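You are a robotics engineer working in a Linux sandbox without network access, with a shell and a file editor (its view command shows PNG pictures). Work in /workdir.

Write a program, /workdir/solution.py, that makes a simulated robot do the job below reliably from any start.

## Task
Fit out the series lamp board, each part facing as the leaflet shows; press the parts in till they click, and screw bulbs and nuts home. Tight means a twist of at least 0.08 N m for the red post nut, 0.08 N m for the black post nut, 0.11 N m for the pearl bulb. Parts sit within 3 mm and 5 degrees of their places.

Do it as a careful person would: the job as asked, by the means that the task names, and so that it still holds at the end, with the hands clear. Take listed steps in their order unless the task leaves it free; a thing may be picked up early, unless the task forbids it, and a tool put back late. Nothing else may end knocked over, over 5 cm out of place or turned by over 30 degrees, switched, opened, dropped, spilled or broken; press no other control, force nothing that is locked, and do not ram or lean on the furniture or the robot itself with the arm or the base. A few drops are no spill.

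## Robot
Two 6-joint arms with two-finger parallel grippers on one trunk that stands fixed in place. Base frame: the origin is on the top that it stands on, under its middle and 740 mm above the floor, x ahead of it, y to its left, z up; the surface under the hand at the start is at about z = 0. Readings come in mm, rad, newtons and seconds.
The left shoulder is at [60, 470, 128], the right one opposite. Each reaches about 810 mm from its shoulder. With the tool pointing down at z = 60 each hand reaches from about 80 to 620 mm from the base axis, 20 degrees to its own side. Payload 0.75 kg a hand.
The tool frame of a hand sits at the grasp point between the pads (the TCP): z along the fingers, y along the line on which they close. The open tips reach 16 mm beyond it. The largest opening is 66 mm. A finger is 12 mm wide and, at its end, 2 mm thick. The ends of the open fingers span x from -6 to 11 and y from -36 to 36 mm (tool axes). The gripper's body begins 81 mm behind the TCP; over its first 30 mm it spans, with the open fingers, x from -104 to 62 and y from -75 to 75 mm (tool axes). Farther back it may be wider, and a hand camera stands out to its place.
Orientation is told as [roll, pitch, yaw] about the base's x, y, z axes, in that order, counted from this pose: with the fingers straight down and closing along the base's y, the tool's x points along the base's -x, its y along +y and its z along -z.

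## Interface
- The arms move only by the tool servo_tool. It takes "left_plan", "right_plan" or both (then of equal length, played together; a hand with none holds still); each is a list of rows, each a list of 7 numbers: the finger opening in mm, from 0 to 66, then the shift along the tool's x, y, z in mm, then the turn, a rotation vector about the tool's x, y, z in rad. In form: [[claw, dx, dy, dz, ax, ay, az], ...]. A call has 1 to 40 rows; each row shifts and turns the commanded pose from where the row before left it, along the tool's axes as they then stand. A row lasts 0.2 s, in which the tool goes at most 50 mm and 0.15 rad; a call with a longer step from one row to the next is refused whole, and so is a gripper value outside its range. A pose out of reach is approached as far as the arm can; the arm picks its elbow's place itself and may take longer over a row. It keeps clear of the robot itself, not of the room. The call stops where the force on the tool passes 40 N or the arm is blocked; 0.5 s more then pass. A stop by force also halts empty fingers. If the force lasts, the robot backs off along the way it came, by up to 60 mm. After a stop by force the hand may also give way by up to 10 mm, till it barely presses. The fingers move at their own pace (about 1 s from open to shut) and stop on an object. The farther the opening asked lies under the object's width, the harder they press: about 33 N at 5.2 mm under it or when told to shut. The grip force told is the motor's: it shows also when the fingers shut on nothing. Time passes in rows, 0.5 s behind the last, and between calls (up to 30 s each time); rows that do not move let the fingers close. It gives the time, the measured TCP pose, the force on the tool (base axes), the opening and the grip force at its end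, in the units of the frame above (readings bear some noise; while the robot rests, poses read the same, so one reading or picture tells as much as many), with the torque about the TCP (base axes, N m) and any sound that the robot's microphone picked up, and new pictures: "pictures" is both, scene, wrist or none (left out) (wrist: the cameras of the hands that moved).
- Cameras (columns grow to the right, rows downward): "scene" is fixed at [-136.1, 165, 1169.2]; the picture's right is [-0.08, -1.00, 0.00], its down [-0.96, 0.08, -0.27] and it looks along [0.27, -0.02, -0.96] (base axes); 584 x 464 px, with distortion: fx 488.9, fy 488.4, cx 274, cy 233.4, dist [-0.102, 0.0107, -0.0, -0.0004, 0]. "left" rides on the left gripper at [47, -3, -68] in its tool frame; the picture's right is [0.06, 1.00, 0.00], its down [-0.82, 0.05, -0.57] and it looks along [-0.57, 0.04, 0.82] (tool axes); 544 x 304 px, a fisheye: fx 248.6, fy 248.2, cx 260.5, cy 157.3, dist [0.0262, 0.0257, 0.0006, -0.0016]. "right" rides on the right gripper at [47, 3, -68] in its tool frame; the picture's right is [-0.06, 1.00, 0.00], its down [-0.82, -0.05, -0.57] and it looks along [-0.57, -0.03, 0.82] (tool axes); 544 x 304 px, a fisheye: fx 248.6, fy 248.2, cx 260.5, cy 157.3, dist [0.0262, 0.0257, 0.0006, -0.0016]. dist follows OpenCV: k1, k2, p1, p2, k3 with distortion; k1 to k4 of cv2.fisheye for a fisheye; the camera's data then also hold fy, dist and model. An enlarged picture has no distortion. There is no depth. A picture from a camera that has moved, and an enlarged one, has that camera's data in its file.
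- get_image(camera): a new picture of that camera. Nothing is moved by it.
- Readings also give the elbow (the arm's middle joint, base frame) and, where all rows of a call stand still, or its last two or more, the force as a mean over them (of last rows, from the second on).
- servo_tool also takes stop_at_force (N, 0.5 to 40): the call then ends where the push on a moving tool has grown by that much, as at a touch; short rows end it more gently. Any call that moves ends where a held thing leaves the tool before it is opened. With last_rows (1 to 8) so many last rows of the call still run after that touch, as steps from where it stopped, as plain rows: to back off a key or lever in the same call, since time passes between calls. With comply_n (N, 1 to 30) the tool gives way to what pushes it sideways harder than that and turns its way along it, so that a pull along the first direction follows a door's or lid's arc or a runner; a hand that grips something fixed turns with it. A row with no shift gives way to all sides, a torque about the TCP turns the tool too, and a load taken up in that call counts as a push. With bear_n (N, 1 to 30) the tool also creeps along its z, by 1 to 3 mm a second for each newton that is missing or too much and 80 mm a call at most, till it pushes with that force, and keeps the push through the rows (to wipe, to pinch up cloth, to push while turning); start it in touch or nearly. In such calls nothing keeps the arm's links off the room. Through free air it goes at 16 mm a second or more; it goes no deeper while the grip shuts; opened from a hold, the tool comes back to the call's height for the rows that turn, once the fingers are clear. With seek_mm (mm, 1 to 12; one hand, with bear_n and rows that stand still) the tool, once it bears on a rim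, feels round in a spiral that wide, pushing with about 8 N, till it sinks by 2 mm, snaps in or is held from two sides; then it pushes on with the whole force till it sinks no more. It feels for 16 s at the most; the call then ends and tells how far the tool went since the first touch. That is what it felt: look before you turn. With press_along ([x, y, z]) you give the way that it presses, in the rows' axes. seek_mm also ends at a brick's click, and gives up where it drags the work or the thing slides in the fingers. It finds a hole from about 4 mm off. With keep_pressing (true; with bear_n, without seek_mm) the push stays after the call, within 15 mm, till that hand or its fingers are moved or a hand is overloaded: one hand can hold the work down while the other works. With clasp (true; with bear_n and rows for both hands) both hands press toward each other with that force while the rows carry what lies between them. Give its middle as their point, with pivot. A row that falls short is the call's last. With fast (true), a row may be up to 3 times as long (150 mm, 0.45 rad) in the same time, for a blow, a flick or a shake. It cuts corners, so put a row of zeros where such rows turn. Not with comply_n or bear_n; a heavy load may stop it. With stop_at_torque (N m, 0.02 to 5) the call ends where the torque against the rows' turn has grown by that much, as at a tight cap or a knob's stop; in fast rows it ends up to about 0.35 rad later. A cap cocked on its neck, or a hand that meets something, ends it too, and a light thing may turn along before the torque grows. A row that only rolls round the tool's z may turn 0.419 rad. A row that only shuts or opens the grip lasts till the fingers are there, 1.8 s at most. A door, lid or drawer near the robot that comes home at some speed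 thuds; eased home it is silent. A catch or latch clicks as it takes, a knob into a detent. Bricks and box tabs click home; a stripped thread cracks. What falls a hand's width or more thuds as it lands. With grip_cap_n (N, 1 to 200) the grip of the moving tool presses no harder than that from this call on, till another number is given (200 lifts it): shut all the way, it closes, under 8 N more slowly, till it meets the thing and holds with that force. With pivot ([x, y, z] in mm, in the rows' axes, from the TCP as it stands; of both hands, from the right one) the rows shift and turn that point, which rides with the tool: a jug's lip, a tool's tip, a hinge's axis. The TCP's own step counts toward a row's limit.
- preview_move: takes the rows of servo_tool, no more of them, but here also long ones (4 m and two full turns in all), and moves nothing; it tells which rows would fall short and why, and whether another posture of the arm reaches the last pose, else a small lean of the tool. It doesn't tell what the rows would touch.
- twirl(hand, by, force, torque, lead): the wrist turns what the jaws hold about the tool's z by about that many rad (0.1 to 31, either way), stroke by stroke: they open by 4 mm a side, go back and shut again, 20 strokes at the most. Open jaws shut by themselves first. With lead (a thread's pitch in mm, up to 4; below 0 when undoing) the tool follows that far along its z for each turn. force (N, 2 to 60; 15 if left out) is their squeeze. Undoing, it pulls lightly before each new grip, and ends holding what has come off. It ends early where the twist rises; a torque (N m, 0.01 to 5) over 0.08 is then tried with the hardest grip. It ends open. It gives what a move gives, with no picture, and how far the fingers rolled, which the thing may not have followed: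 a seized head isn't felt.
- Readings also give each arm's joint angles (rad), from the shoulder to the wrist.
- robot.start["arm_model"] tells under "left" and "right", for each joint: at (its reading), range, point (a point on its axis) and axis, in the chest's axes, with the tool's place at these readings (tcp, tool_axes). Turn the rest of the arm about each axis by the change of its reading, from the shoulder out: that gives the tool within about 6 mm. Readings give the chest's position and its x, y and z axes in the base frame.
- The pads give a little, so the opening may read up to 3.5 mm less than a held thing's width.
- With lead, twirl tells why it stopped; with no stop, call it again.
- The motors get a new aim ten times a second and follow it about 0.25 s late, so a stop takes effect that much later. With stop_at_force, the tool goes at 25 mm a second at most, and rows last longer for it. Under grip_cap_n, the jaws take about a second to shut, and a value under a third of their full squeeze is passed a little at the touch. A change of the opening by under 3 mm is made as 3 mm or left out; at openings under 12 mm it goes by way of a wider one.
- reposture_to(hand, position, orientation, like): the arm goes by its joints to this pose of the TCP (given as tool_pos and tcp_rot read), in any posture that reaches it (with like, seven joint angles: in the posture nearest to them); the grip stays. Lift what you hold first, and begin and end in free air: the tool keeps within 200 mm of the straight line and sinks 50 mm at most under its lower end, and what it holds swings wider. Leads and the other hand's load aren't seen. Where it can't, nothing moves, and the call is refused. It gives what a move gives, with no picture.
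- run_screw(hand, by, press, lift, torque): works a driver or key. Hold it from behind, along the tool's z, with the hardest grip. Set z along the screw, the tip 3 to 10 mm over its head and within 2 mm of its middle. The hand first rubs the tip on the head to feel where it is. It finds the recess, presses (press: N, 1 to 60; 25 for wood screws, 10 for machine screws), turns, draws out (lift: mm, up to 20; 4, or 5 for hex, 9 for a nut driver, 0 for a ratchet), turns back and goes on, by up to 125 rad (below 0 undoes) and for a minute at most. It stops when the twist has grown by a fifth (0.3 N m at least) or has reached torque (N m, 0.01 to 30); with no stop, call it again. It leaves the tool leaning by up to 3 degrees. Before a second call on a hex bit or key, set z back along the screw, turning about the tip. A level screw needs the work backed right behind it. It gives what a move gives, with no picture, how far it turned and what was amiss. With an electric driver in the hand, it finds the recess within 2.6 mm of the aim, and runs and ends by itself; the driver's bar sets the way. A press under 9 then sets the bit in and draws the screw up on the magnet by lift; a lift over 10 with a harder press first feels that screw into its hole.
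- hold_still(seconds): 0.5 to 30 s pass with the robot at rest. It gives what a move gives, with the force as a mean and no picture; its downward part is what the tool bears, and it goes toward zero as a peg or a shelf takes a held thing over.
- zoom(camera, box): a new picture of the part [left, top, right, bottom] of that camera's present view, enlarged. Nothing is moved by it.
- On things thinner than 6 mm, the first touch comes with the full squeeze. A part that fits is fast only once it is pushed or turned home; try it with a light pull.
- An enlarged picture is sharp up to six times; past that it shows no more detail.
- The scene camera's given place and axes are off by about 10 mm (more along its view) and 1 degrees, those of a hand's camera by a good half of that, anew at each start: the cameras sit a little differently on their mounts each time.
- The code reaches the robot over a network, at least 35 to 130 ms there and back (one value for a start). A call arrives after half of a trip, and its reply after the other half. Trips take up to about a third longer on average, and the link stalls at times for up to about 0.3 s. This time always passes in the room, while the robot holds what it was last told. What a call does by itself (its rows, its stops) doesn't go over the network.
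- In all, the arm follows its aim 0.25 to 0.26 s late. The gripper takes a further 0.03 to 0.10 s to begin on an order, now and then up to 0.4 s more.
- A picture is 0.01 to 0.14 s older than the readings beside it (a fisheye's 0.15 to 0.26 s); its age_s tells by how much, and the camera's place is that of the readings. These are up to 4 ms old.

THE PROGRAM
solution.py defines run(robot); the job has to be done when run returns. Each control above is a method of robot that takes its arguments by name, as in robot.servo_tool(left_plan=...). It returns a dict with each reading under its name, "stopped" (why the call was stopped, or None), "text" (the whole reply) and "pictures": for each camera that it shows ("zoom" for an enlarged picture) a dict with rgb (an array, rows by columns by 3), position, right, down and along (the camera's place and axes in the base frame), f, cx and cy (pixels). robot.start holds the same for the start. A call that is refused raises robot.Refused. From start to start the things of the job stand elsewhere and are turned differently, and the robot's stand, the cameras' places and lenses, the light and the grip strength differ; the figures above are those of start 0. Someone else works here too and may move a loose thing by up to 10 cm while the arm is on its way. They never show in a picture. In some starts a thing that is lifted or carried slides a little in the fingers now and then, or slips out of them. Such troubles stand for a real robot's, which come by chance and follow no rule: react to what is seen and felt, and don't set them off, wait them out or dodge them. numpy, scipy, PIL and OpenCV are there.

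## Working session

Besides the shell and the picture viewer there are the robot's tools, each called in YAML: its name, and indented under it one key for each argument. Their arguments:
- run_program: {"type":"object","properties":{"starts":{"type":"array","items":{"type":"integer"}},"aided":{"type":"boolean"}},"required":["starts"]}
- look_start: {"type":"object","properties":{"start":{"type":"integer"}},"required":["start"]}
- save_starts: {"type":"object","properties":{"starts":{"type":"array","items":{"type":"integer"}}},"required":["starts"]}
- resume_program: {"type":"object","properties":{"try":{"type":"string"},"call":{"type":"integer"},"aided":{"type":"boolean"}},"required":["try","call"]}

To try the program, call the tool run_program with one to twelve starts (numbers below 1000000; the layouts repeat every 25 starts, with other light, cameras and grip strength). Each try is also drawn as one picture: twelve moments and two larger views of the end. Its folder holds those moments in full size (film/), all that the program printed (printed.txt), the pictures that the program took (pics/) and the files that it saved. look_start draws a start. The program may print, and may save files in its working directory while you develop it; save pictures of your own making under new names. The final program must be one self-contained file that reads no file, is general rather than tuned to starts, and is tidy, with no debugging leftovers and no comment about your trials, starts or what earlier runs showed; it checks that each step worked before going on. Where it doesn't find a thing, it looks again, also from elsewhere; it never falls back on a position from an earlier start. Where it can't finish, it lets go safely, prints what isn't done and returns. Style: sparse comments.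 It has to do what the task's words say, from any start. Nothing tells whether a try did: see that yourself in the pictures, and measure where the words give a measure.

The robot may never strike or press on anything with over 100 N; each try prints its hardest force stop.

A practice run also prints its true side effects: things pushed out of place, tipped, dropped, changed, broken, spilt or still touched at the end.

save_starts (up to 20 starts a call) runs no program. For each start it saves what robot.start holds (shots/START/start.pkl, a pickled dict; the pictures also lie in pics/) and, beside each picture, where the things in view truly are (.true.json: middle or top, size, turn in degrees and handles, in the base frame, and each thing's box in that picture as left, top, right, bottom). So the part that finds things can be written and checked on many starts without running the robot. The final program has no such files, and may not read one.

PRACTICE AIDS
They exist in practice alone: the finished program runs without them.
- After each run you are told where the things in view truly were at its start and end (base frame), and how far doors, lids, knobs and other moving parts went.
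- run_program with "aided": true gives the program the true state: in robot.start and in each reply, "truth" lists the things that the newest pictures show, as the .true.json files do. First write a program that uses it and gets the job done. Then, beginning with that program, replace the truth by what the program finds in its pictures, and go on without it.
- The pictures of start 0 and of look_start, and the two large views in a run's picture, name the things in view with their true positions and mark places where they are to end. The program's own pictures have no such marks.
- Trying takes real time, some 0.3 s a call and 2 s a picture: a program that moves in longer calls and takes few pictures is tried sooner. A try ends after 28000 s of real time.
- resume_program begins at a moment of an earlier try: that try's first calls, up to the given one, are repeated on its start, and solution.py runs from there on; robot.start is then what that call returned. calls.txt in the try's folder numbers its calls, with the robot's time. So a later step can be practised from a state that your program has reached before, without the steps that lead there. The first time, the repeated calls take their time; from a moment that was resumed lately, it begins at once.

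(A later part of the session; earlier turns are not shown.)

```bash
cd /workdir && cat src/k_job.py
```

```text
# ---------------------------------------------------------------- looking round

CELLS = np.stack(np.meshgrid(np.arange(-20, 601, 20.0), np.arange(-580, 581, 20.0), [0.0], indexing="ij"), -1)[:, :, 0]


def gaze(eye, target, yaw, mount):
    """The tool, turned by about `yaw`, with its camera at `eye` and the target in view beyond the fingertips."""
    R = upright(eye, yaw)[:3, :3]
    sight, wanted = R @ (-np.sin(0.3), 0, np.cos(0.3)), unit(np.asarray(target, float) - eye)
    axis = np.cross(sight, wanted)
    R = turn(unit(axis) * min(np.arctan2(norm(axis), sight @ wanted), 0.55)) @ R
    return pose(eye - R @ mount[:3, 3], R)


def bearing(v):
    return float(np.arctan2(v[1], v[0]))


def around(p, radius):
    return ring(2 * radius, p[2], p[0], p[1], 8)


class Scout:
    """Moves the arms about and keeps track of what stands where."""

    def __init__(self, robot):
        self.robot = robot
        self.scene = Eye(robot, "scene")
        self.scene.camera = self.scene.lens.told
        self.arms = [Arm(robot, "left"), Arm(robot, "right")]
        self.room = Room(self.arms)
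        self.working = self.load = self.sought = None
        self.hints, self.mistaken, self.has_bearings = [], [], False

    # ---- getting about

    def cross(self, arm, goal, rest):
        carried = self.load.points if self.load and self.load.arm is arm else None
        arm.follow(self.room.crossing(arm, goal, carried), rest)

    def park(self, arm):
        self.cross(arm, upright(arm.shoulder + (250, -30 * arm.chain.sign, 130), 0), 1)

    def make_way(self, arm):
        if self.working not in (None, arm):
            self.park(self.working)
        self.working = arm

    def travel(self, arm, goal):
        self.make_way(arm)
        self.cross(arm, goal, 2)

    # ---- the board

    def fixed_shapes(self, eye):
        """The board, the leaflet and the fingers in a camera's axes."""
        shapes = [(self.room.shape, self.room.board), (LEAFLET, self.room.leaflet)]
        return [(shape, inv(eye.camera) @ T) for shape, T in shapes if T is not None] + eye.in_the_way()

    def locate_board(self):
        """Finds the board and the leaflet; the room's axes are laid so that the board stands flat where it is seen."""
        view = self.scene.look()
        fit = find_board(view, self.scene.camera, self.room.shape)
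        dbg("board by scene", fit.score)
        keep("scene", view)
        if fit.score > 0.35:
            seen = self.scene.camera @ fit.T
            close = self.scene.look(apply(seen, rect(390, 230, TOP)))
            finer = fit_pose(close, self.room.shape, fit.T, np.array([30, 30, 20, 0.02, 0.02, 0.08]), 6,
                             inv(self.scene.camera) @ flat(*seen[:2, 3], yaw_of(seen)), about=(0, 0, TOP))
            dbg("finer", finer.score, deg(untwist(inv(fit.T) @ finer.T)))
            self.room.board = flat(*seen[:2, 3], yaw_of(seen))
            self.scene.camera = self.room.board @ inv(finer.T)
        plain, leaflet = find_leaflet(view, self.scene.camera)
        dbg("leaflet", plain, leaflet[:3, 3])
        self.room.leaflet = leaflet if plain > 0.45 else None

    def follow_board(self):
        """Looks from afar where the board has got to."""
        self.make_way(None)
        room, camera = self.room, self.scene.camera
        view = self.scene.look(around(room.board[:3, 3], 330))
        fit = find_board(view, camera, room.shape)
        seen = camera @ fit.T
        fit = fit_pose(view, room.shape, fit.T, np.array([30, 30, 0.5, 0.002, 0.002, 0.08]), 6,
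                       inv(camera) @ levelled(seen, 0.0), about=(0, 0, TOP))
        dbg("    board anew", fit.score, deg(untwist(inv(room.board) @ camera @ fit.T)))
        if fit.score > 0.35:
            room.board = levelled(camera @ fit.T, 0.0)

    def sight_board(self, arm, reach, spread):
        """The board's fit in a hand's picture, and the point of the board under the hand."""
        view, load = arm.look(), self.load
        if not (arm.knows_fingers or load):
            arm.sight_fingers(view)
        about = np.r_[np.clip(apply(inv(self.room.board), arm.tool[:3, 3])[:2], (-170, -90), (170, 90)), TOP]
        others = arm.in_the_way() + ([(load.kind.shape, inv(arm.camera) @ load.T)] if load else [])
        T = inv(arm.camera) @ self.room.board
        fit = find_pose(view, self.room.shape, T, np.array(spread), reach, others, about=about)
        n = keep("board", view, T=fit.T, cam=arm.camera, q=arm.q, side=arm.name, op=arm.opening, mount=arm.calibration.mount())
        dbg("    board", n, fit.score, fit.count, deg(untwist(inv(pose(about)) @ inv(T) @ fit.T @ pose(about))))
        return fit, about

    def note_board(self, arm, fit, about):
        arm.calibration.add(arm.q, self.room.board, fit, about, [0.25] * 3 + [0.0015] * 3)

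    def calibrate(self, arm):
        """Learns the arm's errors from its fingers and from the board, seen in several postures."""
        room, mount = self.room, arm.calibration.mount()
        centre = np.array([280.0, 0.0, TOP]) if room.board is None else apply(room.board, UP * TOP)
        way = unit((centre - arm.shoulder) * (1, 1, 0))
        self.travel(arm, gaze(arm.shoulder + 330 * way + 250 * UP, centre, bearing(way), mount))
        view = arm.look()
        if not arm.knows_fingers:
            arm.sight_fingers(view)
        fit = find_board(view, arm.camera, room.shape, arm.in_the_way())
        keep("first", view, T=fit.T, cam=arm.camera, q=arm.q, side=arm.name, op=arm.opening, mount=arm.calibration.mount())
        dbg("    first", fit.score, room.board is not None and deg(untwist(inv(room.board) @ arm.camera @ fit.T)))
        if fit.score > 0.35:
            if room.board is None:
                seen = arm.camera @ fit.T
                room.board = flat(*seen[:2, 3], yaw_of(seen))
            self.note_board(arm, fit, UP * TOP)
        if room.board is None:
            return
        if room.leaflet is None:
            plain, leaflet = find_leaflet(view, arm.camera)
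            room.leaflet = leaflet if plain > 0.35 else None
        centre = apply(room.board, UP * TOP)
        near = apply(room.board, np.r_[np.clip(apply(inv(room.board), arm.shoulder)[:2], (-130, -50), (130, 50)), TOP])
        way, inward, side = unit((near - arm.shoulder) * (1, 1, 0)), bearing(centre - near), arm.chain.sign
        out = min(norm((near - arm.shoulder)[:2]), 480)
        far = unit((centre - arm.shoulder) * (1, 1, 0)) * min(norm((centre - arm.shoulder)[:2]), 540)
        for T in (upright(arm.shoulder + out * way + 15 * UP, inward - 1.2 * side),
                  upright(arm.shoulder + far + 15 * UP, bearing(far) - 1.9 * side),
                  upright(arm.shoulder + out * way + 35 * UP, inward + 1.0 * side),
                  gaze(arm.shoulder + 190 * way + 95 * UP, near, bearing(way), mount)):
            self.travel(arm, T)
            fit, about = self.sight_board(arm, 36, [10, 10, 10, 0.04, 0.04, 0.04])
            if fit.score > 0.42 and fit.count > 150:
                self.note_board(arm, fit, about)

    def get_bearings(self):
        for arm in self.arms:
            self.park(arm)
        self.locate_board()
        for arm in self.arms:
            self.calibrate(arm)
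        self.has_bearings = self.room.board is not None

    # ---- the loose things

    def surplus(self, kind):
        """How many more of a kind are known than there have to be."""
        known = [thing.kind for thing in self.room.things] + [kind for kind, _ in self.room.fitted]
        return known.count(kind) - max(len(kind.places), 1)

    def lacking(self, kinds):
        return [kind for kind in kinds if self.surplus(kind) < 0]

    @property
    def missing(self):
        return self.sought is not None and self.surplus(self.sought) < 0

    def note(self, thing):
        """Of two sightings at one spot the better is kept."""
        room = self.room
        dbg("    seen", thing.kind.name, thing.quality, thing.T[:3, 3], yaw_of(thing.T) * 57.3, "tilt", np.degrees(np.arccos(min(thing.T[2, 2], 1))))
        rivals = [other for other in room.things if norm((other.middle - thing.middle)[:2]) < 22]
        if all(other.quality < thing.quality for other in rivals):
            room.things = [other for other in room.things if other not in rivals] + [thing]

    def note_things(self, eye, view):
        """Notes the new things in a picture, and hints of where the part sought may lie."""
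        room, camera, others = self.room, eye.camera, self.fixed_shapes(eye)
        keep("scan", view, cam=eye.camera, eye=eye.name, board=room.board, leaflet=room.leaflet,
             op=getattr(eye, "opening", 0), mount=eye.calibration.mount() if eye is not self.scene else None,
             things=[(t.kind.name, t.T, t.quality) for t in room.things], fitted=[(k.name, p) for k, p in room.fitted])
        level = levels(view, camera)
        for thing in find_things(view, camera, level, others, [thing for thing in room.things if thing.quality > 0.68]):
            if thing.quality > 0.52 and room.is_table(thing.middle):
                self.note(thing)
        if self.missing:
            known = [thing for thing in room.things if thing.quality > 0.6]
            hints = find_fallen(view, camera, level, others, known, self.sought, room.board)
            dbg("    hints", eye.name, [(round(t.quality, 2), t.middle.round().tolist()) for t in hints])
            self.hints += [hint for hint in hints if room.is_table(hint.middle)]

    def scan(self, eye, spot, radius):
        """Looks round a spot of the table; gives the cells of the table that need no further look."""
        view = eye.look(around(spot, radius))
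        self.note_things(eye, view)
        pixels = view.project(apply(inv(eye.camera), CELLS))
        clear = ~covered(view, self.fixed_shapes(eye))
        if eye is self.scene:
            level = levels(view, eye.camera)
            clear &= (np.abs(level - 0.98) < 0.2).all(2)
        clear = cv2.erode(clear.astype(np.uint8), np.ones((9, 9) if eye is self.scene else (41, 41)))
        u, v = np.moveaxis(np.clip(pixels, 0, view.size - 1).astype(int), -1, 0)
        return view.inside(pixels, 30) & (clear[v, u] > 0)

    def scan_by_hand(self, spot, turned=0.0, height=370.0):
        """Looks at a spot from high up and aslant, since dark things glare when seen from straight above."""
        arm = min(self.arms, key=lambda arm: norm(arm.shoulder[:2] - spot[:2]) - 40 * (arm is self.working))
        foot, over = arm.shoulder * (1, 1, 0), height - spot[2]
        for swing in turned + np.array([0, 0.7, -0.7, 1.4, -1.4, 2.0, -2.0]) if abs(turned) < 1 else (turned, -turned):
            yaw = bearing(spot - foot) + np.clip(swing, -2.2, 2.2)
            eye = apply(flat(*spot[:2], yaw), (-0.32 * over, 0, 0))
            if norm(eye - foot) > 190 and norm(eye) > 210 and eye[0] > 0:
                break
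        eye = foot + unit(eye - foot) * np.clip(norm(eye - foot), 190, 560 - 0.43 * height)
        eye[0] = max(eye[0], np.sqrt(max(210 ** 2 - eye[1] ** 2, 0)))
        for z in height + np.arange(0, 200, 25):
            T = gaze(eye + z * UP, spot, yaw, arm.calibration.mount())
            if gap(apply(arm.within_reach(T), hand_points(66.0)), self.room.blocks() + self.room.own_blocks()) > 20:
                break
        arm.claw = 66.0
        self.travel(arm, T)
        return self.scan(arm, spot, 0.5 * over - 15 * (over < 220))

    def examine(self, hint):
        """Looks closely where the part sought seems to lie; it is believed if it's plain, or the same from two sides."""
        seen = []
        for k, turned in enumerate((0.0, 1.3, -1.3)):
            earlier = list(self.hints)
            self.scan_by_hand(hint.middle, turned, hint.floor + 190 + 0.4 * hint.kind.size[0])
            near = [new for new in self.hints[len(earlier):] if norm(new.middle - hint.middle) < 40]
            self.hints = earlier + [new for new in self.hints[len(earlier):] if new.quality > 0.55 and new not in near]
            if not self.missing or (k and not seen and not near):
                break
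            if near:
                hint = max(near, key=lambda new: new.quality)
                same = [old for old in seen if norm(old.middle - hint.middle) < 8 and abs(old.T[:3, 2] @ hint.T[:3, 2]) > 0.9]
                if hint.quality > 0.68 or same:
                    best = max(same + [hint], key=lambda thing: thing.quality)
                    return self.note(Thing(best.kind, levelled(best.T, 0.0) if best.standing else best.T))
                seen.append(hint)
        self.mistaken.append(hint.middle)

    def follow_hints(self, least, count):
        for _ in range(count):
            self.hints = [hint for hint in self.hints if all(norm(hint.middle - spot) > 18 for spot in self.mistaken)]
            self.hints.sort(key=lambda hint: hint.quality)
            if self.missing and self.hints and self.hints[-1].quality > least:
                self.examine(self.hints.pop())
        if not self.missing:
            self.hints = []

    def search(self, spot, heights=(270.0, 400.0)):
        """Looks for the part that has gone astray: round a spot first, then on the board and all over the table."""
        for middle, height in [(spot, height) for height in heights] + [(self.room.board[:3, 3], 400.0)]:
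            self.follow_hints(0.5, 2)
            if self.missing:
                self.scan_by_hand(middle * (1, 1, 0), height=height)
        self.follow_hints(0.3, 3)
        if self.missing:
            self.survey([self.sought])

    def survey(self, kinds, turned=0.0):
        """Searches the table for these kinds: from afar, then with a hand wherever the view was blocked.

        With the hands `turned`, it's a second search: by hand alone, and trusting no kind of which too many are known.
        """
        self.make_way(None)
        if turned:
            self.mistaken = []
            self.room.things = [thing for thing in self.room.things if self.surplus(thing.kind) <= 0]
        cells = CELLS.reshape(-1, 3)
        unseen = np.min([block.distance(cells) for block in self.room.blocks() + self.room.own_blocks()], 0) > 12
        unseen &= np.min([np.linalg.norm(cells - arm.shoulder, axis=1) for arm in self.arms], 0) < 660
        unseen = unseen.reshape(CELLS.shape[:2])
        for x in (120, 460):
            for y in (-470, -160, 160, 470):
                if self.lacking(kinds) and not turned:
                    unseen &= ~self.scan(self.scene, (x, y, 0), 200)
        for thing in self.room.things:
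            unseen &= thing.block().distance(cells).reshape(unseen.shape) > 20
        for _ in range(20):
            self.follow_hints(0.5, 2)
            dbg("  lacking", [k.name for k in self.lacking(kinds)], unseen.sum())
            if not (self.lacking(kinds) and unseen.any()):
                break
            crowd = ndimage.gaussian_filter(unseen.astype(float), 3.0, mode="constant") * unseen
            spot = cells[crowd.argmax()]
            unseen &= ~self.scan_by_hand(spot, turned) & (np.linalg.norm(CELLS - spot, axis=2) > 45)
        self.follow_hints(0.3, 6)
```

```bash
cd /workdir && cat src/l_work.py
```

```text
# ---------------------------------------------------------------- the job

class Load:
    """A part in a hand, with its pose H in the tool's axes."""

    def __init__(self, kind, route, H):
        self.kind, self.route, self.H = kind, route, H
        self.arm, self.grasp = route.arm, route.grasp
        self.width, self.tries, self.origin, self.place = self.arm.opening, 0, self.T, None
        self.shape = kind.whole if route.purpose == "rescue" else kind.shape

    @property
    def T(self):
        return self.arm.tool @ self.H

    @property
    def points(self):
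        return apply(self.H, self.kind.whole.points[::8])

    @property
    def aim(self):
        """The point of the tool that has to be placed, and the turn that may remain."""
        return self.H[:3, 3], min(0.018, 1.2 / self.kind.size[0])

    @property
    def slid(self):
        off = self.grasp.T @ self.H
        return off[2, 3] < -3 or norm(off[:2, 3]) > 4 or tilt_of(off) > 0.07

    @property
    def lost(self):
        return self.arm.opening < self.width - max(5.0, 0.2 * self.width)


class Fitter(Scout):
    """Picks the parts up and fits them to the board."""

    def __init__(self, robot):
        super().__init__(robot)
        self.undone = {}

    # ---- choosing

    def offers(self, things, place):
        """The ways to bring one of the things nearer to its place, each with that thing; the best come first."""
        room = self.room
        things = [thing for thing in things if not thing.standing] or things
        if things[0].standing:
            endings = room.endings(things[0].kind, place)
            if not endings:
                return
            offers = [(thing, route) for thing in things for route in room.direct_routes(thing, endings)[:6]]
            offers.sort(key=lambda offer: offer[1].cost)
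            while offers and offers[0][1].cost < endings[0].cost + 110:
                yield offers.pop(0)
            for thing in things:
                offers += [(thing, route) for route in room.relay_routes(thing, endings)[:6]]
                offers.sort(key=lambda offer: offer[1].cost + 60 * (offer[1].purpose == "relay"))
                while offers:
                    yield offers.pop(0)
        for thing in things:
            yield from ((thing, route) for route in room.rescue_routes(thing))

    def choose(self, kind, place):
        """The part to take next for a place, and the way to carry it."""
        room = self.room
        for turned in (0.0, 0.9, -0.9):
            if not any(thing.kind is kind for thing in room.things):
                self.survey([kind], turned)
        left = sum((kind, spot) not in room.fitted for spot in kind.places)
        things = sorted((thing for thing in room.things if thing.kind is kind), key=lambda thing: -thing.quality)[:left]
        if not things:
            raise Defeat("it is nowhere to be seen")
        for thing, route in self.offers(things, place):
            arm, T = route.arm, thing.T @ route.grasp.T
            near_self = gap(apply(T, hand_points(route.grasp.opening)), room.own_blocks(), 32.0) < 32
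            self.make_way(arm)
            if not near_self or arm.can_go(shift(z=160) @ T, arm.raised(T, 50), T):
                dbg("  route", arm.name, route.purpose, route.goal[:2, 3], route.cost, "lean", route.grasp.lean,
                    "w", route.grasp.width, "d", route.grasp.depth, "at", thing.T[:2, 3], yaw_of(thing.T) * 57.3,
                    "end tilt", np.degrees(np.arccos(min(route.goal[2, 2], 1))), tilt_of(route.goal @ route.grasp.T))
                return thing, route
        room.things = [thing for thing in room.things if thing.kind is not kind]
        raise Setback("there is no way to bring it to its place")

    # ---- picking up

    def recognise(self, arm, thing):
        """Looks from above whether a thing is still about where it was, and what stands round it."""
        view = arm.look(around(thing.middle, 40 + thing.kind.size.max() / 2))
        seen = identify(view, arm.camera, levels(view, arm.camera), self.fixed_shapes(arm), [(thing.kind, thing.T)], 16)
        n = keep("part", view, kind=thing.kind.name, cam=arm.camera, P=thing.T, T=seen and seen.fit.T, op=arm.opening,
                 mount=arm.calibration.mount(), board=self.room.board, leaflet=self.room.leaflet)
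        dbg("    part", n, *((seen.quality, seen.fit.score, deg(untwist(inv(thing.T) @ seen.T))) if seen else ()))
        if not (seen and seen.quality > 0.3 and abs(seen.T[2, 3]) < 10):
            self.room.things.remove(thing)
            self.note_things(arm, view)
            self.search(thing.middle, (400.0,))
            raise Setback("it isn't where it was")
        thing.T, thing.quality = levelled(seen.T, 0.0), 1.0
        self.note_things(arm, view)
        return levelled(seen.T)

    def home_in(self, thing, route):
        """Brings the open hand just over a thing; gives its pose as the hand sees it from there."""
        room, arm, grasp, kind = self.room, route.arm, route.grasp, thing.kind
        P, usual = thing.T, route.purpose != "rescue"
        over = apply(P, kind.whole.points)[:, 2].max() - apply(P @ grasp.T, TIP)[2]
        arm.claw = grasp.opening
        if usual:
            length = np.ptp(apply(inv(grasp.T), kind.corners)[:, 0])
            self.travel(arm, arm.raised(P @ grasp.T, over + 40 + 0.3 * length) @ shift(x=max(0.0, length / 2 - 20)))
            P = self.recognise(arm, thing)
            if room.rate(arm, thing.T @ grasp.T, grasp.opening, room.blocks(thing), room.own_blocks(), least=1.0) == np.inf:
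                raise Setback("it needs another grasp")
            arm.move(arm.raised(P @ grasp.T, over + 10), rest=2)
            shape, spread = kind.shape, [2, 2, 3, 0.005, 0.005, 0.04 if kind.period else 0.001]
        else:
            self.travel(arm, arm.raised(P @ grasp.T, over + 14))
            shape, spread = kind.whole, [3, 3, 3, 0.03, 0.03, 0.03]
        view = arm.look(apply(P, kind.middle + (kind.corners - kind.middle) * (1.15 if usual else 1.5)))
        fit = find_pose(view, shape, inv(arm.camera) @ P, np.array(spread), (0.04 if usual else 0.08) * view.f[0],
                        self.fixed_shapes(arm), None if kind is BULB else "table", kind.middle)
        n = keep("near", view, kind=kind.name, cam=arm.camera, P=P, T=fit.T, op=arm.opening, mount=arm.calibration.mount())
        dbg("    near", n, fit.score, deg(untwist(inv(P) @ arm.camera @ fit.T)))
        if fit.score < (0.3 if usual else 0.22):
            raise Setback("it has been moved")
        seen = arm.camera @ fit.T
        return levelled(seen) if usual else shift(*apply(seen, kind.middle) - thing.middle) @ P

    def pick(self, thing, route):
        arm, grasp, kind = route.arm, route.grasp, thing.kind
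        P = self.home_in(thing, route)
        for rise in (0.0, 2.5):
            T = shift(z=rise) @ P @ grasp.T
            arm.move(T, 12.0)
            if norm(arm.settle(T, 0.9, 1.2, 3)) > 6:
                raise Setback("the hand doesn't get down to it")
            H = inv(arm.tool) @ P
            arm.grip(0)
            dbg("    grip", arm.opening, grasp.width, arm.reply[arm.name + "_grasp_force"])
            excess = arm.opening - grasp.width
            if -6 < excess < (11 if route.purpose == "rescue" else 1.2):
                break
            arm.grip(max(grasp.opening, arm.opening + 8))
            if rise or not 0 < excess < 12:
                raise Setback("the fingers didn't close on it squarely")
        H[1, 3] -= (H @ grasp.T)[1, 3]
        self.room.things.remove(thing)
        self.load = Load(kind, route, H)

    def fetch(self, kind, place):
        """Picks up a part; a grasp that fails is liked less, and a fallen part that eludes it is doubted."""
        room, (thing, route) = self.room, self.choose(kind, place)
        try:
            self.pick(thing, route)
        except Setback:
            route.grasp.cost += 20
            if route.purpose == "rescue":
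                room.shunned.append(thing.T @ route.grasp.T)
                room.things.remove(thing)
                if len(room.shunned) % 3:
                    self.hints.append(thing)
                else:
                    self.mistaken.append(thing.middle)
                self.search(thing.middle)
            raise

    # ---- carrying

    def carry(self, goal):
        """Takes the load to a pose; tells whether it can be seen how it lies in the fingers."""
        load = self.load
        load.tries += 1
        self.travel(load.arm, goal @ inv(load.H))
        return self.sight_load()

    def sight_load(self):
        load, arm, kind = self.load, self.load.arm, self.load.kind
        if load.lost:
            raise Setback("it has slipped out")
        view, mount = arm.look(apply(load.T, kind.corners * 1.25)), arm.calibration.mount()
        pinch, others, yaw = pose(TIP - 5 * UP), self.fixed_shapes(arm), 0.04 if kind.period else 0.001
        about, prior = (inv(load.H) @ pinch)[:3, 3], inv(mount) @ load.H
        fit = find_pose(view, load.shape, prior, np.array([1.5, 1.5, 1.5, 0.007, 0.007, yaw]), 0.04 * view.f[0], others, None, about)
        first = fit.score
        for k, (slide, tilt) in enumerate(((0, 0), (5, 0), (5, 0.17), (5, -0.17), (0, 0.17), (0, -0.17), (10, 0), (-10, 0))):
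            if k == 0 or fit.score < 0.5:
                guess = inv(mount) @ pinch @ twist([0, 0, slide, 0, tilt, 0]) @ inv(pinch) @ load.H
                other = find_pose(view, load.shape, guess, np.array([2.5, 2.5, 3, 0.04, 0.04, yaw]), 0.07 * view.f[0],
                                  others, None, about)
                fit = other if other.score > fit.score + 0.04 else fit
        n = keep("held", view, kind=kind.name, cam=arm.camera, H=load.H, T=fit.T, op=arm.opening, mount=mount,
                 board=self.room.board, fitted=[(k.name, p) for k, p in self.room.fitted])
        dbg("    held", n, first, fit.score, deg(untwist(inv(pinch) @ mount @ fit.T @ inv(load.H) @ pinch)))
        if fit.score > 0.3:
            load.H = mount @ fit.T
        return fit.score > 0.3

    def release(self, play=10.0):
        load, arm = self.load, self.load.arm
        if arm.claw < load.width:
            arm.relax()
            arm.grip(load.width + play)

    def let_go(self, play=10.0):
        arm = self.load.arm
        self.release(play)
        self.load = None
        arm.move(arm.raised(arm.tool, 40), 15.0)

    def put_down(self, goal):
        load, arm, kind = self.load, self.load.arm, self.load.kind
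        self.carry(shift(z=25) @ goal)
        T = goal @ inv(load.H)
        if stoop(T) == np.inf or arm.stretch(T) > FULL_STRETCH:
            T = goal @ load.grasp.T
        T = shift(z=-kind.lowest(T @ load.H)) @ T
        arm.move(shift(z=9) @ T, 8.0)
        arm.lower(shift(z=1) @ T, 9, apply(load.H, kind.middle))
        P = load.T
        dbg("    down", P[:3, 3], kind.lowest(P), np.degrees(np.arccos(min(P[2, 2], 1))))
        dbg_look(arm)
        self.let_go(24)
        dbg_look(arm)
        if load.route.purpose == "rescue":
            self.search(apply(P, kind.middle), (215.0, 400.0))
        else:
            self.room.things.append(Thing(kind, levelled(P, 0.0)))

    def put_aside(self):
        """Stands the load on the nearest free spot that suits the hand, or else where it was taken from."""
        room, load, arm = self.room, self.load, self.load.arm
        blocks, own = room.blocks(), room.own_blocks()
        for spot in room.free_spots(Thing(load.kind, load.T), [arm])[:80]:
            goals = [load.kind.lying(turn(UP * yaw) @ load.route.goal[:3, :3], *spot, 0) for yaw in np.arange(12) * np.pi / 6]
            goals = [Q for Q in goals if gap(apply(Q, load.kind.shape.points[::6]), blocks + own, 15.0) >= 15]
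            costs = [room.rate(arm, Q @ inv(load.H), min(66, round(load.width) + 10), blocks, own, -9, 8) for Q in goals]
            if min(costs, default=np.inf) < 40:
                return self.put_down(goals[np.argmin(costs)])
        self.put_down(load.origin)

    # ---- fitting

    def local_board(self, arm):
        """The board's pose as this hand sees it from where it is."""
        room = self.room
        fit, about = self.sight_board(arm, 16, [4, 4, 4, 0.015, 0.015, 0.02])
        if fit.score < (0.5 if self.load.tries == 1 else 0.33):
            self.follow_board()
            raise Setback("the board isn't where it was")
        seen = arm.camera @ fit.T
        drift = untwist(inv(room.board @ pose(about)) @ seen @ pose(about))
        if norm(drift[:2]) > 2.5 or abs(drift[5]) > 0.012:
            room.board = room.board @ pose(about) @ flat(*drift[[0, 1, 5]]) @ pose(-about)
        return seen

    def offer(self, place):
        """Brings the load just over its place; gives the place's pose as the hand sees it."""
        load, arm, kind = self.load, self.load.arm, self.load.kind
        cost, goal = self.room.rate_place(arm, kind, place, inv(load.grasp.T), load.grasp.width)
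        if cost == np.inf:
            load.tries = np.inf
            raise Setback("this grasp doesn't suit its place any more")
        local = flat(*place, yaw_of(inv(self.room.board) @ goal))
        if not self.carry(self.room.board @ local @ shift(z=kind.entry + 18)):
            raise Setback("it can't be seen how it lies in the fingers")
        load.place = local
        site = self.local_board(arm) @ local
        T = site @ shift(z=kind.entry + kind.hover) @ inv(load.H)
        arm.move(shift(z=7) @ T, 8.0)
        arm.lower(T, 0, *load.aim)
        arm.settle(T, 0.7, 2.5, 3, *load.aim)
        dbg("    offered", deg(untwist(inv(site) @ load.T)))
        return site

    def height_at(self, site):
        dbg("      at", deg(untwist(inv(site) @ self.load.T)))
        return (inv(site) @ self.load.T)[2, 3]

    def has_entered(self, site):
        return self.load.arm.clicked or self.height_at(site) < (self.load.kind.entry + self.load.kind.rest) / 2

    def back_off(self, site, why):
        load = self.load
        load.arm.move(shift(z=load.kind.entry + 18 - self.height_at(site)) @ load.arm.tool, 8.0)
        raise Setback(why)

    def sink(self, site, force):
        """Lets the load down into its place, feeling round where it stands on the rim."""
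        load, arm, kind = self.load, self.load.arm, self.load.kind
        arm.clicked = False
        arm.lower(site @ shift(z=kind.entry) @ inv(load.H), kind.entry - kind.rest, *load.aim)
        for options in ({}, {"seek_mm": 3}):
            if not self.has_entered(site):
                arm.bear(force, **options)
        if not self.has_entered(site):
            self.back_off(site, "it doesn't go in")

    def review(self, site, anew=False):
        """Looks how the load stands in its place, and takes a square hold of it if it has slid."""
        load, arm = self.load, self.load.arm
        arm.relax()
        self.sight_load()
        seen = inv(site) @ load.T
        if arm.clicked:
            return
        if not self.has_entered(site) or tilt_of(seen) > 0.2:
            self.back_off(site, "it doesn't go in")
        if load.slid or anew:
            P = site @ flat(0, 0, yaw_of(seen) if load.kind.round else 0, seen[2, 3])
            arm.grip(load.grasp.width + 9)
            arm.move(P @ load.grasp.T, 5.0)
            arm.settle(P @ load.grasp.T, 1.0, 1.5, 3)
            load.H = inv(arm.tool) @ P
            arm.grip(0)
            dbg("      REGRIP", arm.opening)
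            if load.lost:
                raise Setback("it has slipped out")

    def press(self, site):
        """Presses the load in till it has clicked, and stays in when the fingers open."""
        load, arm, kind = self.load, self.load.arm, self.load.kind
        self.sink(site, 8)
        for attempt, force in enumerate((24, 30, 30)):
            if not arm.clicked and (attempt or load.slid or kind.round):
                self.review(site, attempt > 1)
                askew = yaw_of(inv(site) @ load.T)
                if kind.round and abs(askew) > 0.02 and not arm.clicked:
                    arm.spin(askew, rest=1)
            if not arm.clicked:
                arm.bear(force)
                self.height_at(site)
            if arm.clicked:
                self.release()
                if arm.clicked:
                    return True
                dbg("      POPPED")
                arm.grip(0)
        arm.relax()
        if not arm.clicked:
            self.back_off(site, "it doesn't click")
        return True

    def screw(self, site):
        """Turns the load home in strokes, slowly toward the end of its thread; tells whether it got tight."""
        load, arm, kind = self.load, self.load.arm, self.load.kind
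        pitch, turns, tight = kind.thread
        self.sink(site, 5)
        if load.slid:
            self.review(site)
        arm.bear(5)
        arm.relax()
        bottom, T, trim = self.height_at(site), arm.tool, np.zeros(3)
        left, stalls = 2 * np.pi * turns, 0
        while left > -4 * np.pi and stalls < 6:
            start, quick, halted = arm.roll, left > 1.9, False
            angle = min(2.85 - start, left - 1.5 if quick else 0.95)
            if angle > 0.3:
                step, limit = (0.41, 0.25) if quick else (0.1, 1.25 * tight)
                reply = arm.spin(angle, step, shift(*trim) @ T, pitch, stop_at_torque=limit)
                rolled = arm.roll - start
                left, bottom = left - rolled, max(bottom - pitch * rolled / (2 * np.pi), kind.seat)
                T = shift(z=-pitch * rolled / (2 * np.pi)) @ T
                halted = bool(reply["stopped"]) or load.lost or (left < 0 and norm(arm.miss(T)[0][:2]) > 3.5)
                dbg("      turned", rolled, "left", left, (T - arm.tool)[:3, 3], arm.opening, reply[arm.name + "_ft_torque"][2], said(reply))
            stalls += halted
            if halted and arm.roll < 2.6 and (left < 1.0 or stalls > 2) and not load.lost and self.snug(tight):
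                return True
            if halted or arm.roll > 2.4:
                arm.grip(load.grasp.width + 9)
                if halted and left < 1.0:
                    fit, _ = self.sight_board(arm, 16, [4, 4, 4, 0.015, 0.015, 0.02])
                    site = arm.camera @ fit.T @ load.place if fit.score > 0.45 else site
                T = site @ shift(z=bottom) @ load.grasp.T
                arm.spin(-2.85 - arm.roll, T=shift(*trim) @ T)
                miss, _ = arm.miss(T)
                trim += 0.6 * np.clip(miss, -4, 4)
                dbg("      back", miss)
                with suppress(Setback):
                    arm.settle(rolled_like(T, arm.tool), 2.0 if left > 1.9 else 1.3, 2.5, 3, TIP, 0.06)
                arm.grip(0)
                dbg("      shut", arm.opening, arm.miss(T)[0])
        return False

    def snug(self, tight):
        """Gives the load a last bit of a turn, till it resists hard or the fingers slip; tells whether it is tight."""
        arm, twists, lasting = self.load.arm, [0.0] * 3, 0.0
        while len(twists) < 19 and arm.roll < 2.97:
            twists.append(-arm.read[:3, 2] @ arm.spin(0.03, rest=2)[arm.name + "_ft_torque"] - ROLL_FRICTION)
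            dbg("      snug", twists[-1])
            lasting = max(lasting, np.mean(twists[-4:]))
            if np.mean(twists[-2:]) > tight + 0.1 or twists[-1] > 0.28:
                return True
            if lasting > tight + 0.03 and np.mean(twists[-2:]) < lasting - 0.045:
                break
        return lasting > tight + 0.03

    def advance(self, kind, place):
        """Takes the next step toward having a part of this kind in its place."""
        load = self.load
        if load is None:
            self.fetch(kind, place)
        elif load.lost:
            dbg("  LOST at", load.T[:3, 3], self.robot.n)
            dbg_look(load.arm)
            self.load = None
            self.search(load.T[:3, 3])
        elif load.tries >= 3:
            load.grasp.cost += 25
            self.put_aside()
        elif load.route.purpose != "fit":
            self.put_down(load.route.goal)
        else:
            home = (self.screw if kind.thread else self.press)(self.offer(place))
            self.room.add_fitted(kind, place)
            if not home:
                self.undone[kind, place] = "it doesn't get tight"
            self.let_go()

    def persist(self, step, done, tries):
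        """Repeats a step, whatever goes wrong in it, till its aim is reached; tells whether it is."""
        for _ in range(tries):
            if done():
                break
            try:
                step()
            except (Setback, self.robot.Refused, ValueError, cv2.error) as setback:
                dbg("  SETBACK", setback, dbg_trace(setback))
        return done()

    def fit_part(self, kind, place):
        self.sought, self.hints, self.mistaken, self.room.shunned = kind, [], [], []
        self.undone.pop((kind, place), None)
        try:
            if kind is COVER and any(other in STEPS[0] for other, _ in self.undone):
                raise Defeat("a module is missing under it")
            if not self.persist(lambda: self.advance(kind, place), lambda: (kind, place) in self.room.fitted, 40):
                raise Defeat("it fails again and again")
        except Defeat as defeat:
            dbg("  DEFEAT", defeat)
            self.undone[kind, place] = str(defeat)
        self.persist(self.put_aside, lambda: not self.load or self.load.lost, 3)
        self.load = None

    def fit_all(self):
        """Fits the parts in the leaflet's order; those that fail get a second turn at the end."""
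        for kind, place in 2 * [(kind, place) for kind in KINDS for place in kind.places]:
            if (kind, place) not in self.room.fitted and dbg_wanted(self, kind, place):
                self.fit_part(kind, place)

    def work(self):
        if self.persist(self.get_bearings, lambda: self.has_bearings, 3):
            dbg_checkpoint(self, "survey")
            self.persist(lambda: self.survey(KINDS), lambda: not self.lacking(KINDS), 2)
            self.fit_all()
        else:
            print("Nothing is done: the board is nowhere to be seen.")
        self.persist(lambda: self.make_way(None), lambda: self.working is None, 3)
        for (kind, place), why in self.undone.items():
            print(f"Not done: the {kind.name} at {place} on the board: {why}.")


def run(robot):
    Fitter(robot).work()
```

```bash
cd /workdir && awk '/^== bulb/{f=1} f' runs/031_start13/dbg.txt | cut -c1-190 | head -70; echo; awk '/^== bulb \(0, 63\)/{f=1} f' runs/031_start14/dbg.txt | grep -E "route|grip|near|SETB|settled" | cut -c1-170 | head -90
```

```text
== bulb (-70, 63) call 467 clock 807.40
  route right relay [140.  60.] 55.70 lean 0 w 44 d 14 at [ 169.06 -273.09] 40.08 end tilt 0.00 0.00
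    part 90 0.72 0.72 [0.3  0.01 1.13 0.05 0.06 0.  ]
    near 92 0.86 [ 0.54  0.38 -0.33  0.31 -0.64 -0.  ]
      settled 0 [-0.26  0.03  0.9 ]
    grip 40.30 44 33.60
    held 93 0.58 0.58 [ 1.08  0.32  0.36  0.33 -0.91  0.  ]
        lower [ -0.31   0.95 -11.71] False
        lower [ 0.16  0.46 -9.81] False
        lower [ 0.21 -1.21 -9.52] False
        lower [ 0.22 -0.92 -9.41] True
    down [139.82  61.57   1.42] 1.23 0.99
        look 94
        look 95
  route left fit [386.93  13.7 ] 55.62 lean 0 w 44 d 26 at [139.82  61.57] 59.72 end tilt 0.00 0.00
    part 96 0.73 0.73 [-2.07  1.2   1.59  0.44  0.39 -0.  ]
    near 98 0.88 [ 0.05 -0.69 -0.34 -0.02  0.04  0.  ]
      settled 0 [ 0.59  0.43 -0.07]
    grip 36.00 44 33.10
  SETBACK the fingers didn't close on it squarely 
  route left fit [386.93  13.7 ] 56.40 lean 0 w 44 d 26 at [137.74  60.38] 59.72 end tilt 0.00 0.00
    part 99 0.80 0.80 [-0.11 -0.13  1.89  0.37  0.3  -0.  ]
    near 101 0.87 [ 0.17 -0.56 -0.22  0.06 -0.   -0.  ]
      settled 1 [ 0.12 -0.02  1.18]
    grip 37.30 44 32.50
  SETBACK the fingers didn't close on it squarely 
  route left fit [386.93  13.7 ] 56.48 lean 0 w 44 d 26 at [137.8   60.22] 59.72 end tilt 0.00 0.00
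    part 102 0.70 0.70 [ 0.57 -0.43  1.31 -0.05 -0.08 -0.  ]
    near 104 0.89 [ 0.17  0.01  0.28  0.04 -0.07  0.  ]
      settled 0 [ 0.62 -0.04 -0.21]
    grip 37.00 44 33.50
  SETBACK the fingers didn't close on it squarely 
  route left fit [386.93  13.7 ] 57.37 lean 0 w 44 d 26 at [138.46  60.49] 59.72 end tilt 0.00 0.00
    part 105 0.77 0.77 [-0.5  -0.31  1.5  -0.25  0.25 -0.  ]
    near 107 0.87 [ 0.28  0.21  0.18 -0.12  0.01 -0.  ]
      settled 3 [ 1.11 -0.34  1.58]
    grip 36.60 44 33.20
  SETBACK the fingers didn't close on it squarely 
  route left fit [386.93  13.7 ] 57.47 lean 0 w 44 d 26 at [138.47  59.9 ] 59.72 end tilt 0.00 0.00
    part 108 0.65 0.65 [ 1.01  1.82  1.43  0.41  0.22 -0.  ]
    near 110 0.79 [ 0.14 -0.61  0.08 -0.08  0.07  0.  ]
      settled 1 [-0.44 -0.01  0.81]
    grip 36.60 44 33.30
  SETBACK the fingers didn't close on it squarely 
  route left fit [386.93  13.7 ] 58.36 lean 0 w 44 d 26 at [137.41  61.7 ] 59.72 end tilt 0.00 0.00
    part 111 0.82 0.82 [-0.18 -0.22  1.61  0.14  0.18 -0.  ]
    near 113 0.90 [ 0.44 -0.45  0.02 -0.1  -0.07 -0.  ]
      settled 2 [-0.63  0.62 -0.47]
    grip 37.30 44 33.30
  SETBACK the fingers didn't close on it squarely 
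  route left fit [386.93  13.7 ] 59.34 lean 0 w 44 d 26 at [137.51  61.43] 59.72 end tilt 0.00 0.00
    part 114 0.83 0.83 [-0.68  0.02  2.37  0.11  0.51 -0.  ]
    near 116 0.92 [ 0.54 -0.09 -0.85  0.05  0.04 -0.  ]
      settled 1 [-0.7   0.27 -0.37]
    grip 38.00 44 33.40
  SETBACK the fingers didn't close on it squarely 
  route left fit [386.93  13.7 ] 60.33 lean 0 w 44 d 26 at [137.14  60.85] 59.72 end tilt 0.00 0.00
    part 117 0.81 0.81 [-0.16  0.46  1.51  0.41  0.26  0.  ]
    near 119 0.88 [ 0.58 -0.74 -0.01 -0.06 -0.08 -0.  ]
      settled 1 [ 0.69 -0.43 -0.03]
    grip 36.60 44 32.40
  SETBACK the fingers didn't close on it squarely 
      preview every row is in reach
  route left fit [386.93  13.7 ] 60.40 lean 0 w 44 d 26 at [136.66  60.94] 59.72 end tilt 0.00 0.00
    part 120 0.71 0.71 [ 0.28 -0.56  1.86 -0.15 -0.07  0.  ]
    near 122 0.80 [ 0.01  0.34 -0.16  0.04  0.03  0.  ]
      settled 3 [-0.9  -2.    1.33]
    grip 36.60 44 32.60
  SETBACK the fingers didn't close on it squarely 
  route left fit [386.93  13.7 ] 61.31 lean 0 w 44 d 26 at [137.29  60.89] 59.72 end tilt 0.00 0.00

  route right relay [160. -60.] 53.38 lean 0 w 44 d 14 at [ 492.57 -370.43] 104.42 end tilt 0.00 0.00
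    near 110 0.87 [-0.11 -0.8   0.29 -0.37 -0.06  0.  ]
      settled 3 [-0.94 -0.32 -1.47]
    grip 40.10 44 32.90
  route left fit [402.02  17.17] 52.97 lean 0 w 44 d 26 at [160.94 -57.91] 149.67 end tilt 0.00 0.00
    near 116 0.90 [ 0.12  0.26  0.09 -0.08 -0.07  0.  ]
      settled 3 [ 0.82 -0.84  1.02]
    grip 36.80 44 32.80
  SETBACK the fingers didn't close on it squarely 
  route left fit [402.02  17.17] 53.73 lean 0 w 44 d 26 at [160.7 -58.1] 149.67 end tilt 0.00 0.00
    near 119 0.89 [ 0.14  0.39  0.09 -0.05 -0.    0.  ]
      settled 2 [-0.3   0.76 -1.02]
    grip 37.80 44 33.30
  SETBACK the fingers didn't close on it squarely 
  route left fit [402.02  17.17] 53.85 lean 0 w 44 d 26 at [160.69 -58.3 ] 149.67 end tilt 0.00 0.00
    near 122 0.89 [-0.4  -0.24 -0.04 -0.   -0.02  0.  ]
      settled 3 [0.01 0.16 1.53]
    grip 36.60 44 33.40
  SETBACK the fingers didn't close on it squarely 
  route left fit [402.02  17.17] 54.71 lean 0 w 44 d 26 at [160.03 -58.44] 149.67 end tilt 0.00 0.00
    near 125 0.85 [ 0.02 -0.32 -0.5   0.01 -0.02  0.  ]
      settled 2 [ 0.43  0.01 -0.65]
    grip 36.50 44 33.50
  SETBACK the fingers didn't close on it squarely 
  route left fit [402.02  17.17] 54.83 lean 0 w 44 d 26 at [160.11 -59.25] 149.67 end tilt 0.00 0.00
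    near 128 0.87 [ 0.42 -0.46  0.08 -0.    0.01 -0.  ]
      settled 3 [-0.65  2.94 -3.77]
    grip 38.00 44 32.60
  SETBACK the fingers didn't close on it squarely 
  route left fit [402.02  17.17] 55.69 lean 0 w 44 d 26 at [161.2  -58.95] 149.67 end tilt 0.00 0.00
    near 131 0.87 [-0.38  0.39 -0.24 -0.06 -0.   -0.  ]
      settled 3 [ 0.7  -0.85  1.86]
    grip 37.10 44 33.00
  SETBACK the fingers didn't close on it squarely 
  route left fit [402.02  17.17] 55.81 lean 0 w 44 d 26 at [160.35 -59.16] 149.67 end tilt 0.00 0.00
    near 134 0.90 [-0.39 -0.06 -0.36 -0.01 -0.01  0.  ]
      settled 0 [ 0.64 -0.39  0.54]
    grip 35.40 44 32.90
  SETBACK the fingers didn't close on it squarely 
  route left fit [402.02  17.17] 56.67 lean 0 w 44 d 26 at [160.5 -59.8] 149.67 end tilt 0.00 0.00
    near 137 0.88 [ 0.45  0.29 -0.23  0.08 -0.07 -0.  ]
      settled 1 [-0.29 -0.46  1.03]
    grip 37.00 44 32.30
  SETBACK the fingers didn't close on it squarely 
  route left fit [402.02  17.17] 56.79 lean 0 w 44 d 26 at [160.91 -60.31] 149.67 end tilt 0.00 0.00
    near 140 0.91 [ 0.25 -0.23 -0.41  0.02 -0.    0.  ]
      settled 3 [ 0.15 -0.21  0.06]
    grip 36.20 44 33.00
  SETBACK the fingers didn't close on it squarely 
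  route left fit [402.02  17.17] 57.65 lean 0 w 44 d 26 at [160.57 -60.21] 149.67 end tilt 0.00 0.00
    near 143 0.78 [ 0.62  0.   -0.23  0.03  0.02 -0.  ]
      settled 3 [ 0.64  0.48 -1.59]
    grip 36.80 44 33.60
  SETBACK the fingers didn't close on it squarely 
  route left fit [402.02  17.17] 57.78 lean 0 w 44 d 26 at [160.03 -59.55] 149.67 end tilt 0.00 0.00
    near 146 0.90 [ 0.43 -0.2  -0.23  0.02 -0.02  0.  ]
      settled 3 [-1.23  0.72  0.79]
    grip 37.00 44 33.10
  SETBACK the fingers didn't close on it squarely 
  route left fit [402.02  17.17] 58.63 lean 0 w 44 d 26 at [159.97 -58.83] 149.67 end tilt 0.00 0.00
    near 149 0.76 [-0.29 -0.02 -0.36  0.    0.04  0.  ]
      settled 2 [-0.71 -0.13 -0.43]
    grip 38.90 44 32.80
      settled 3 [-1.17  1.73 -6.24]
      settled 2 [0.03 0.44 0.35]
      settled 1 [-0.36  0.06 -2.22]
      settled 0 [-0.38  0.93 -0.85]
      settled 0 [ 0.85 -0.5   0.63]
```

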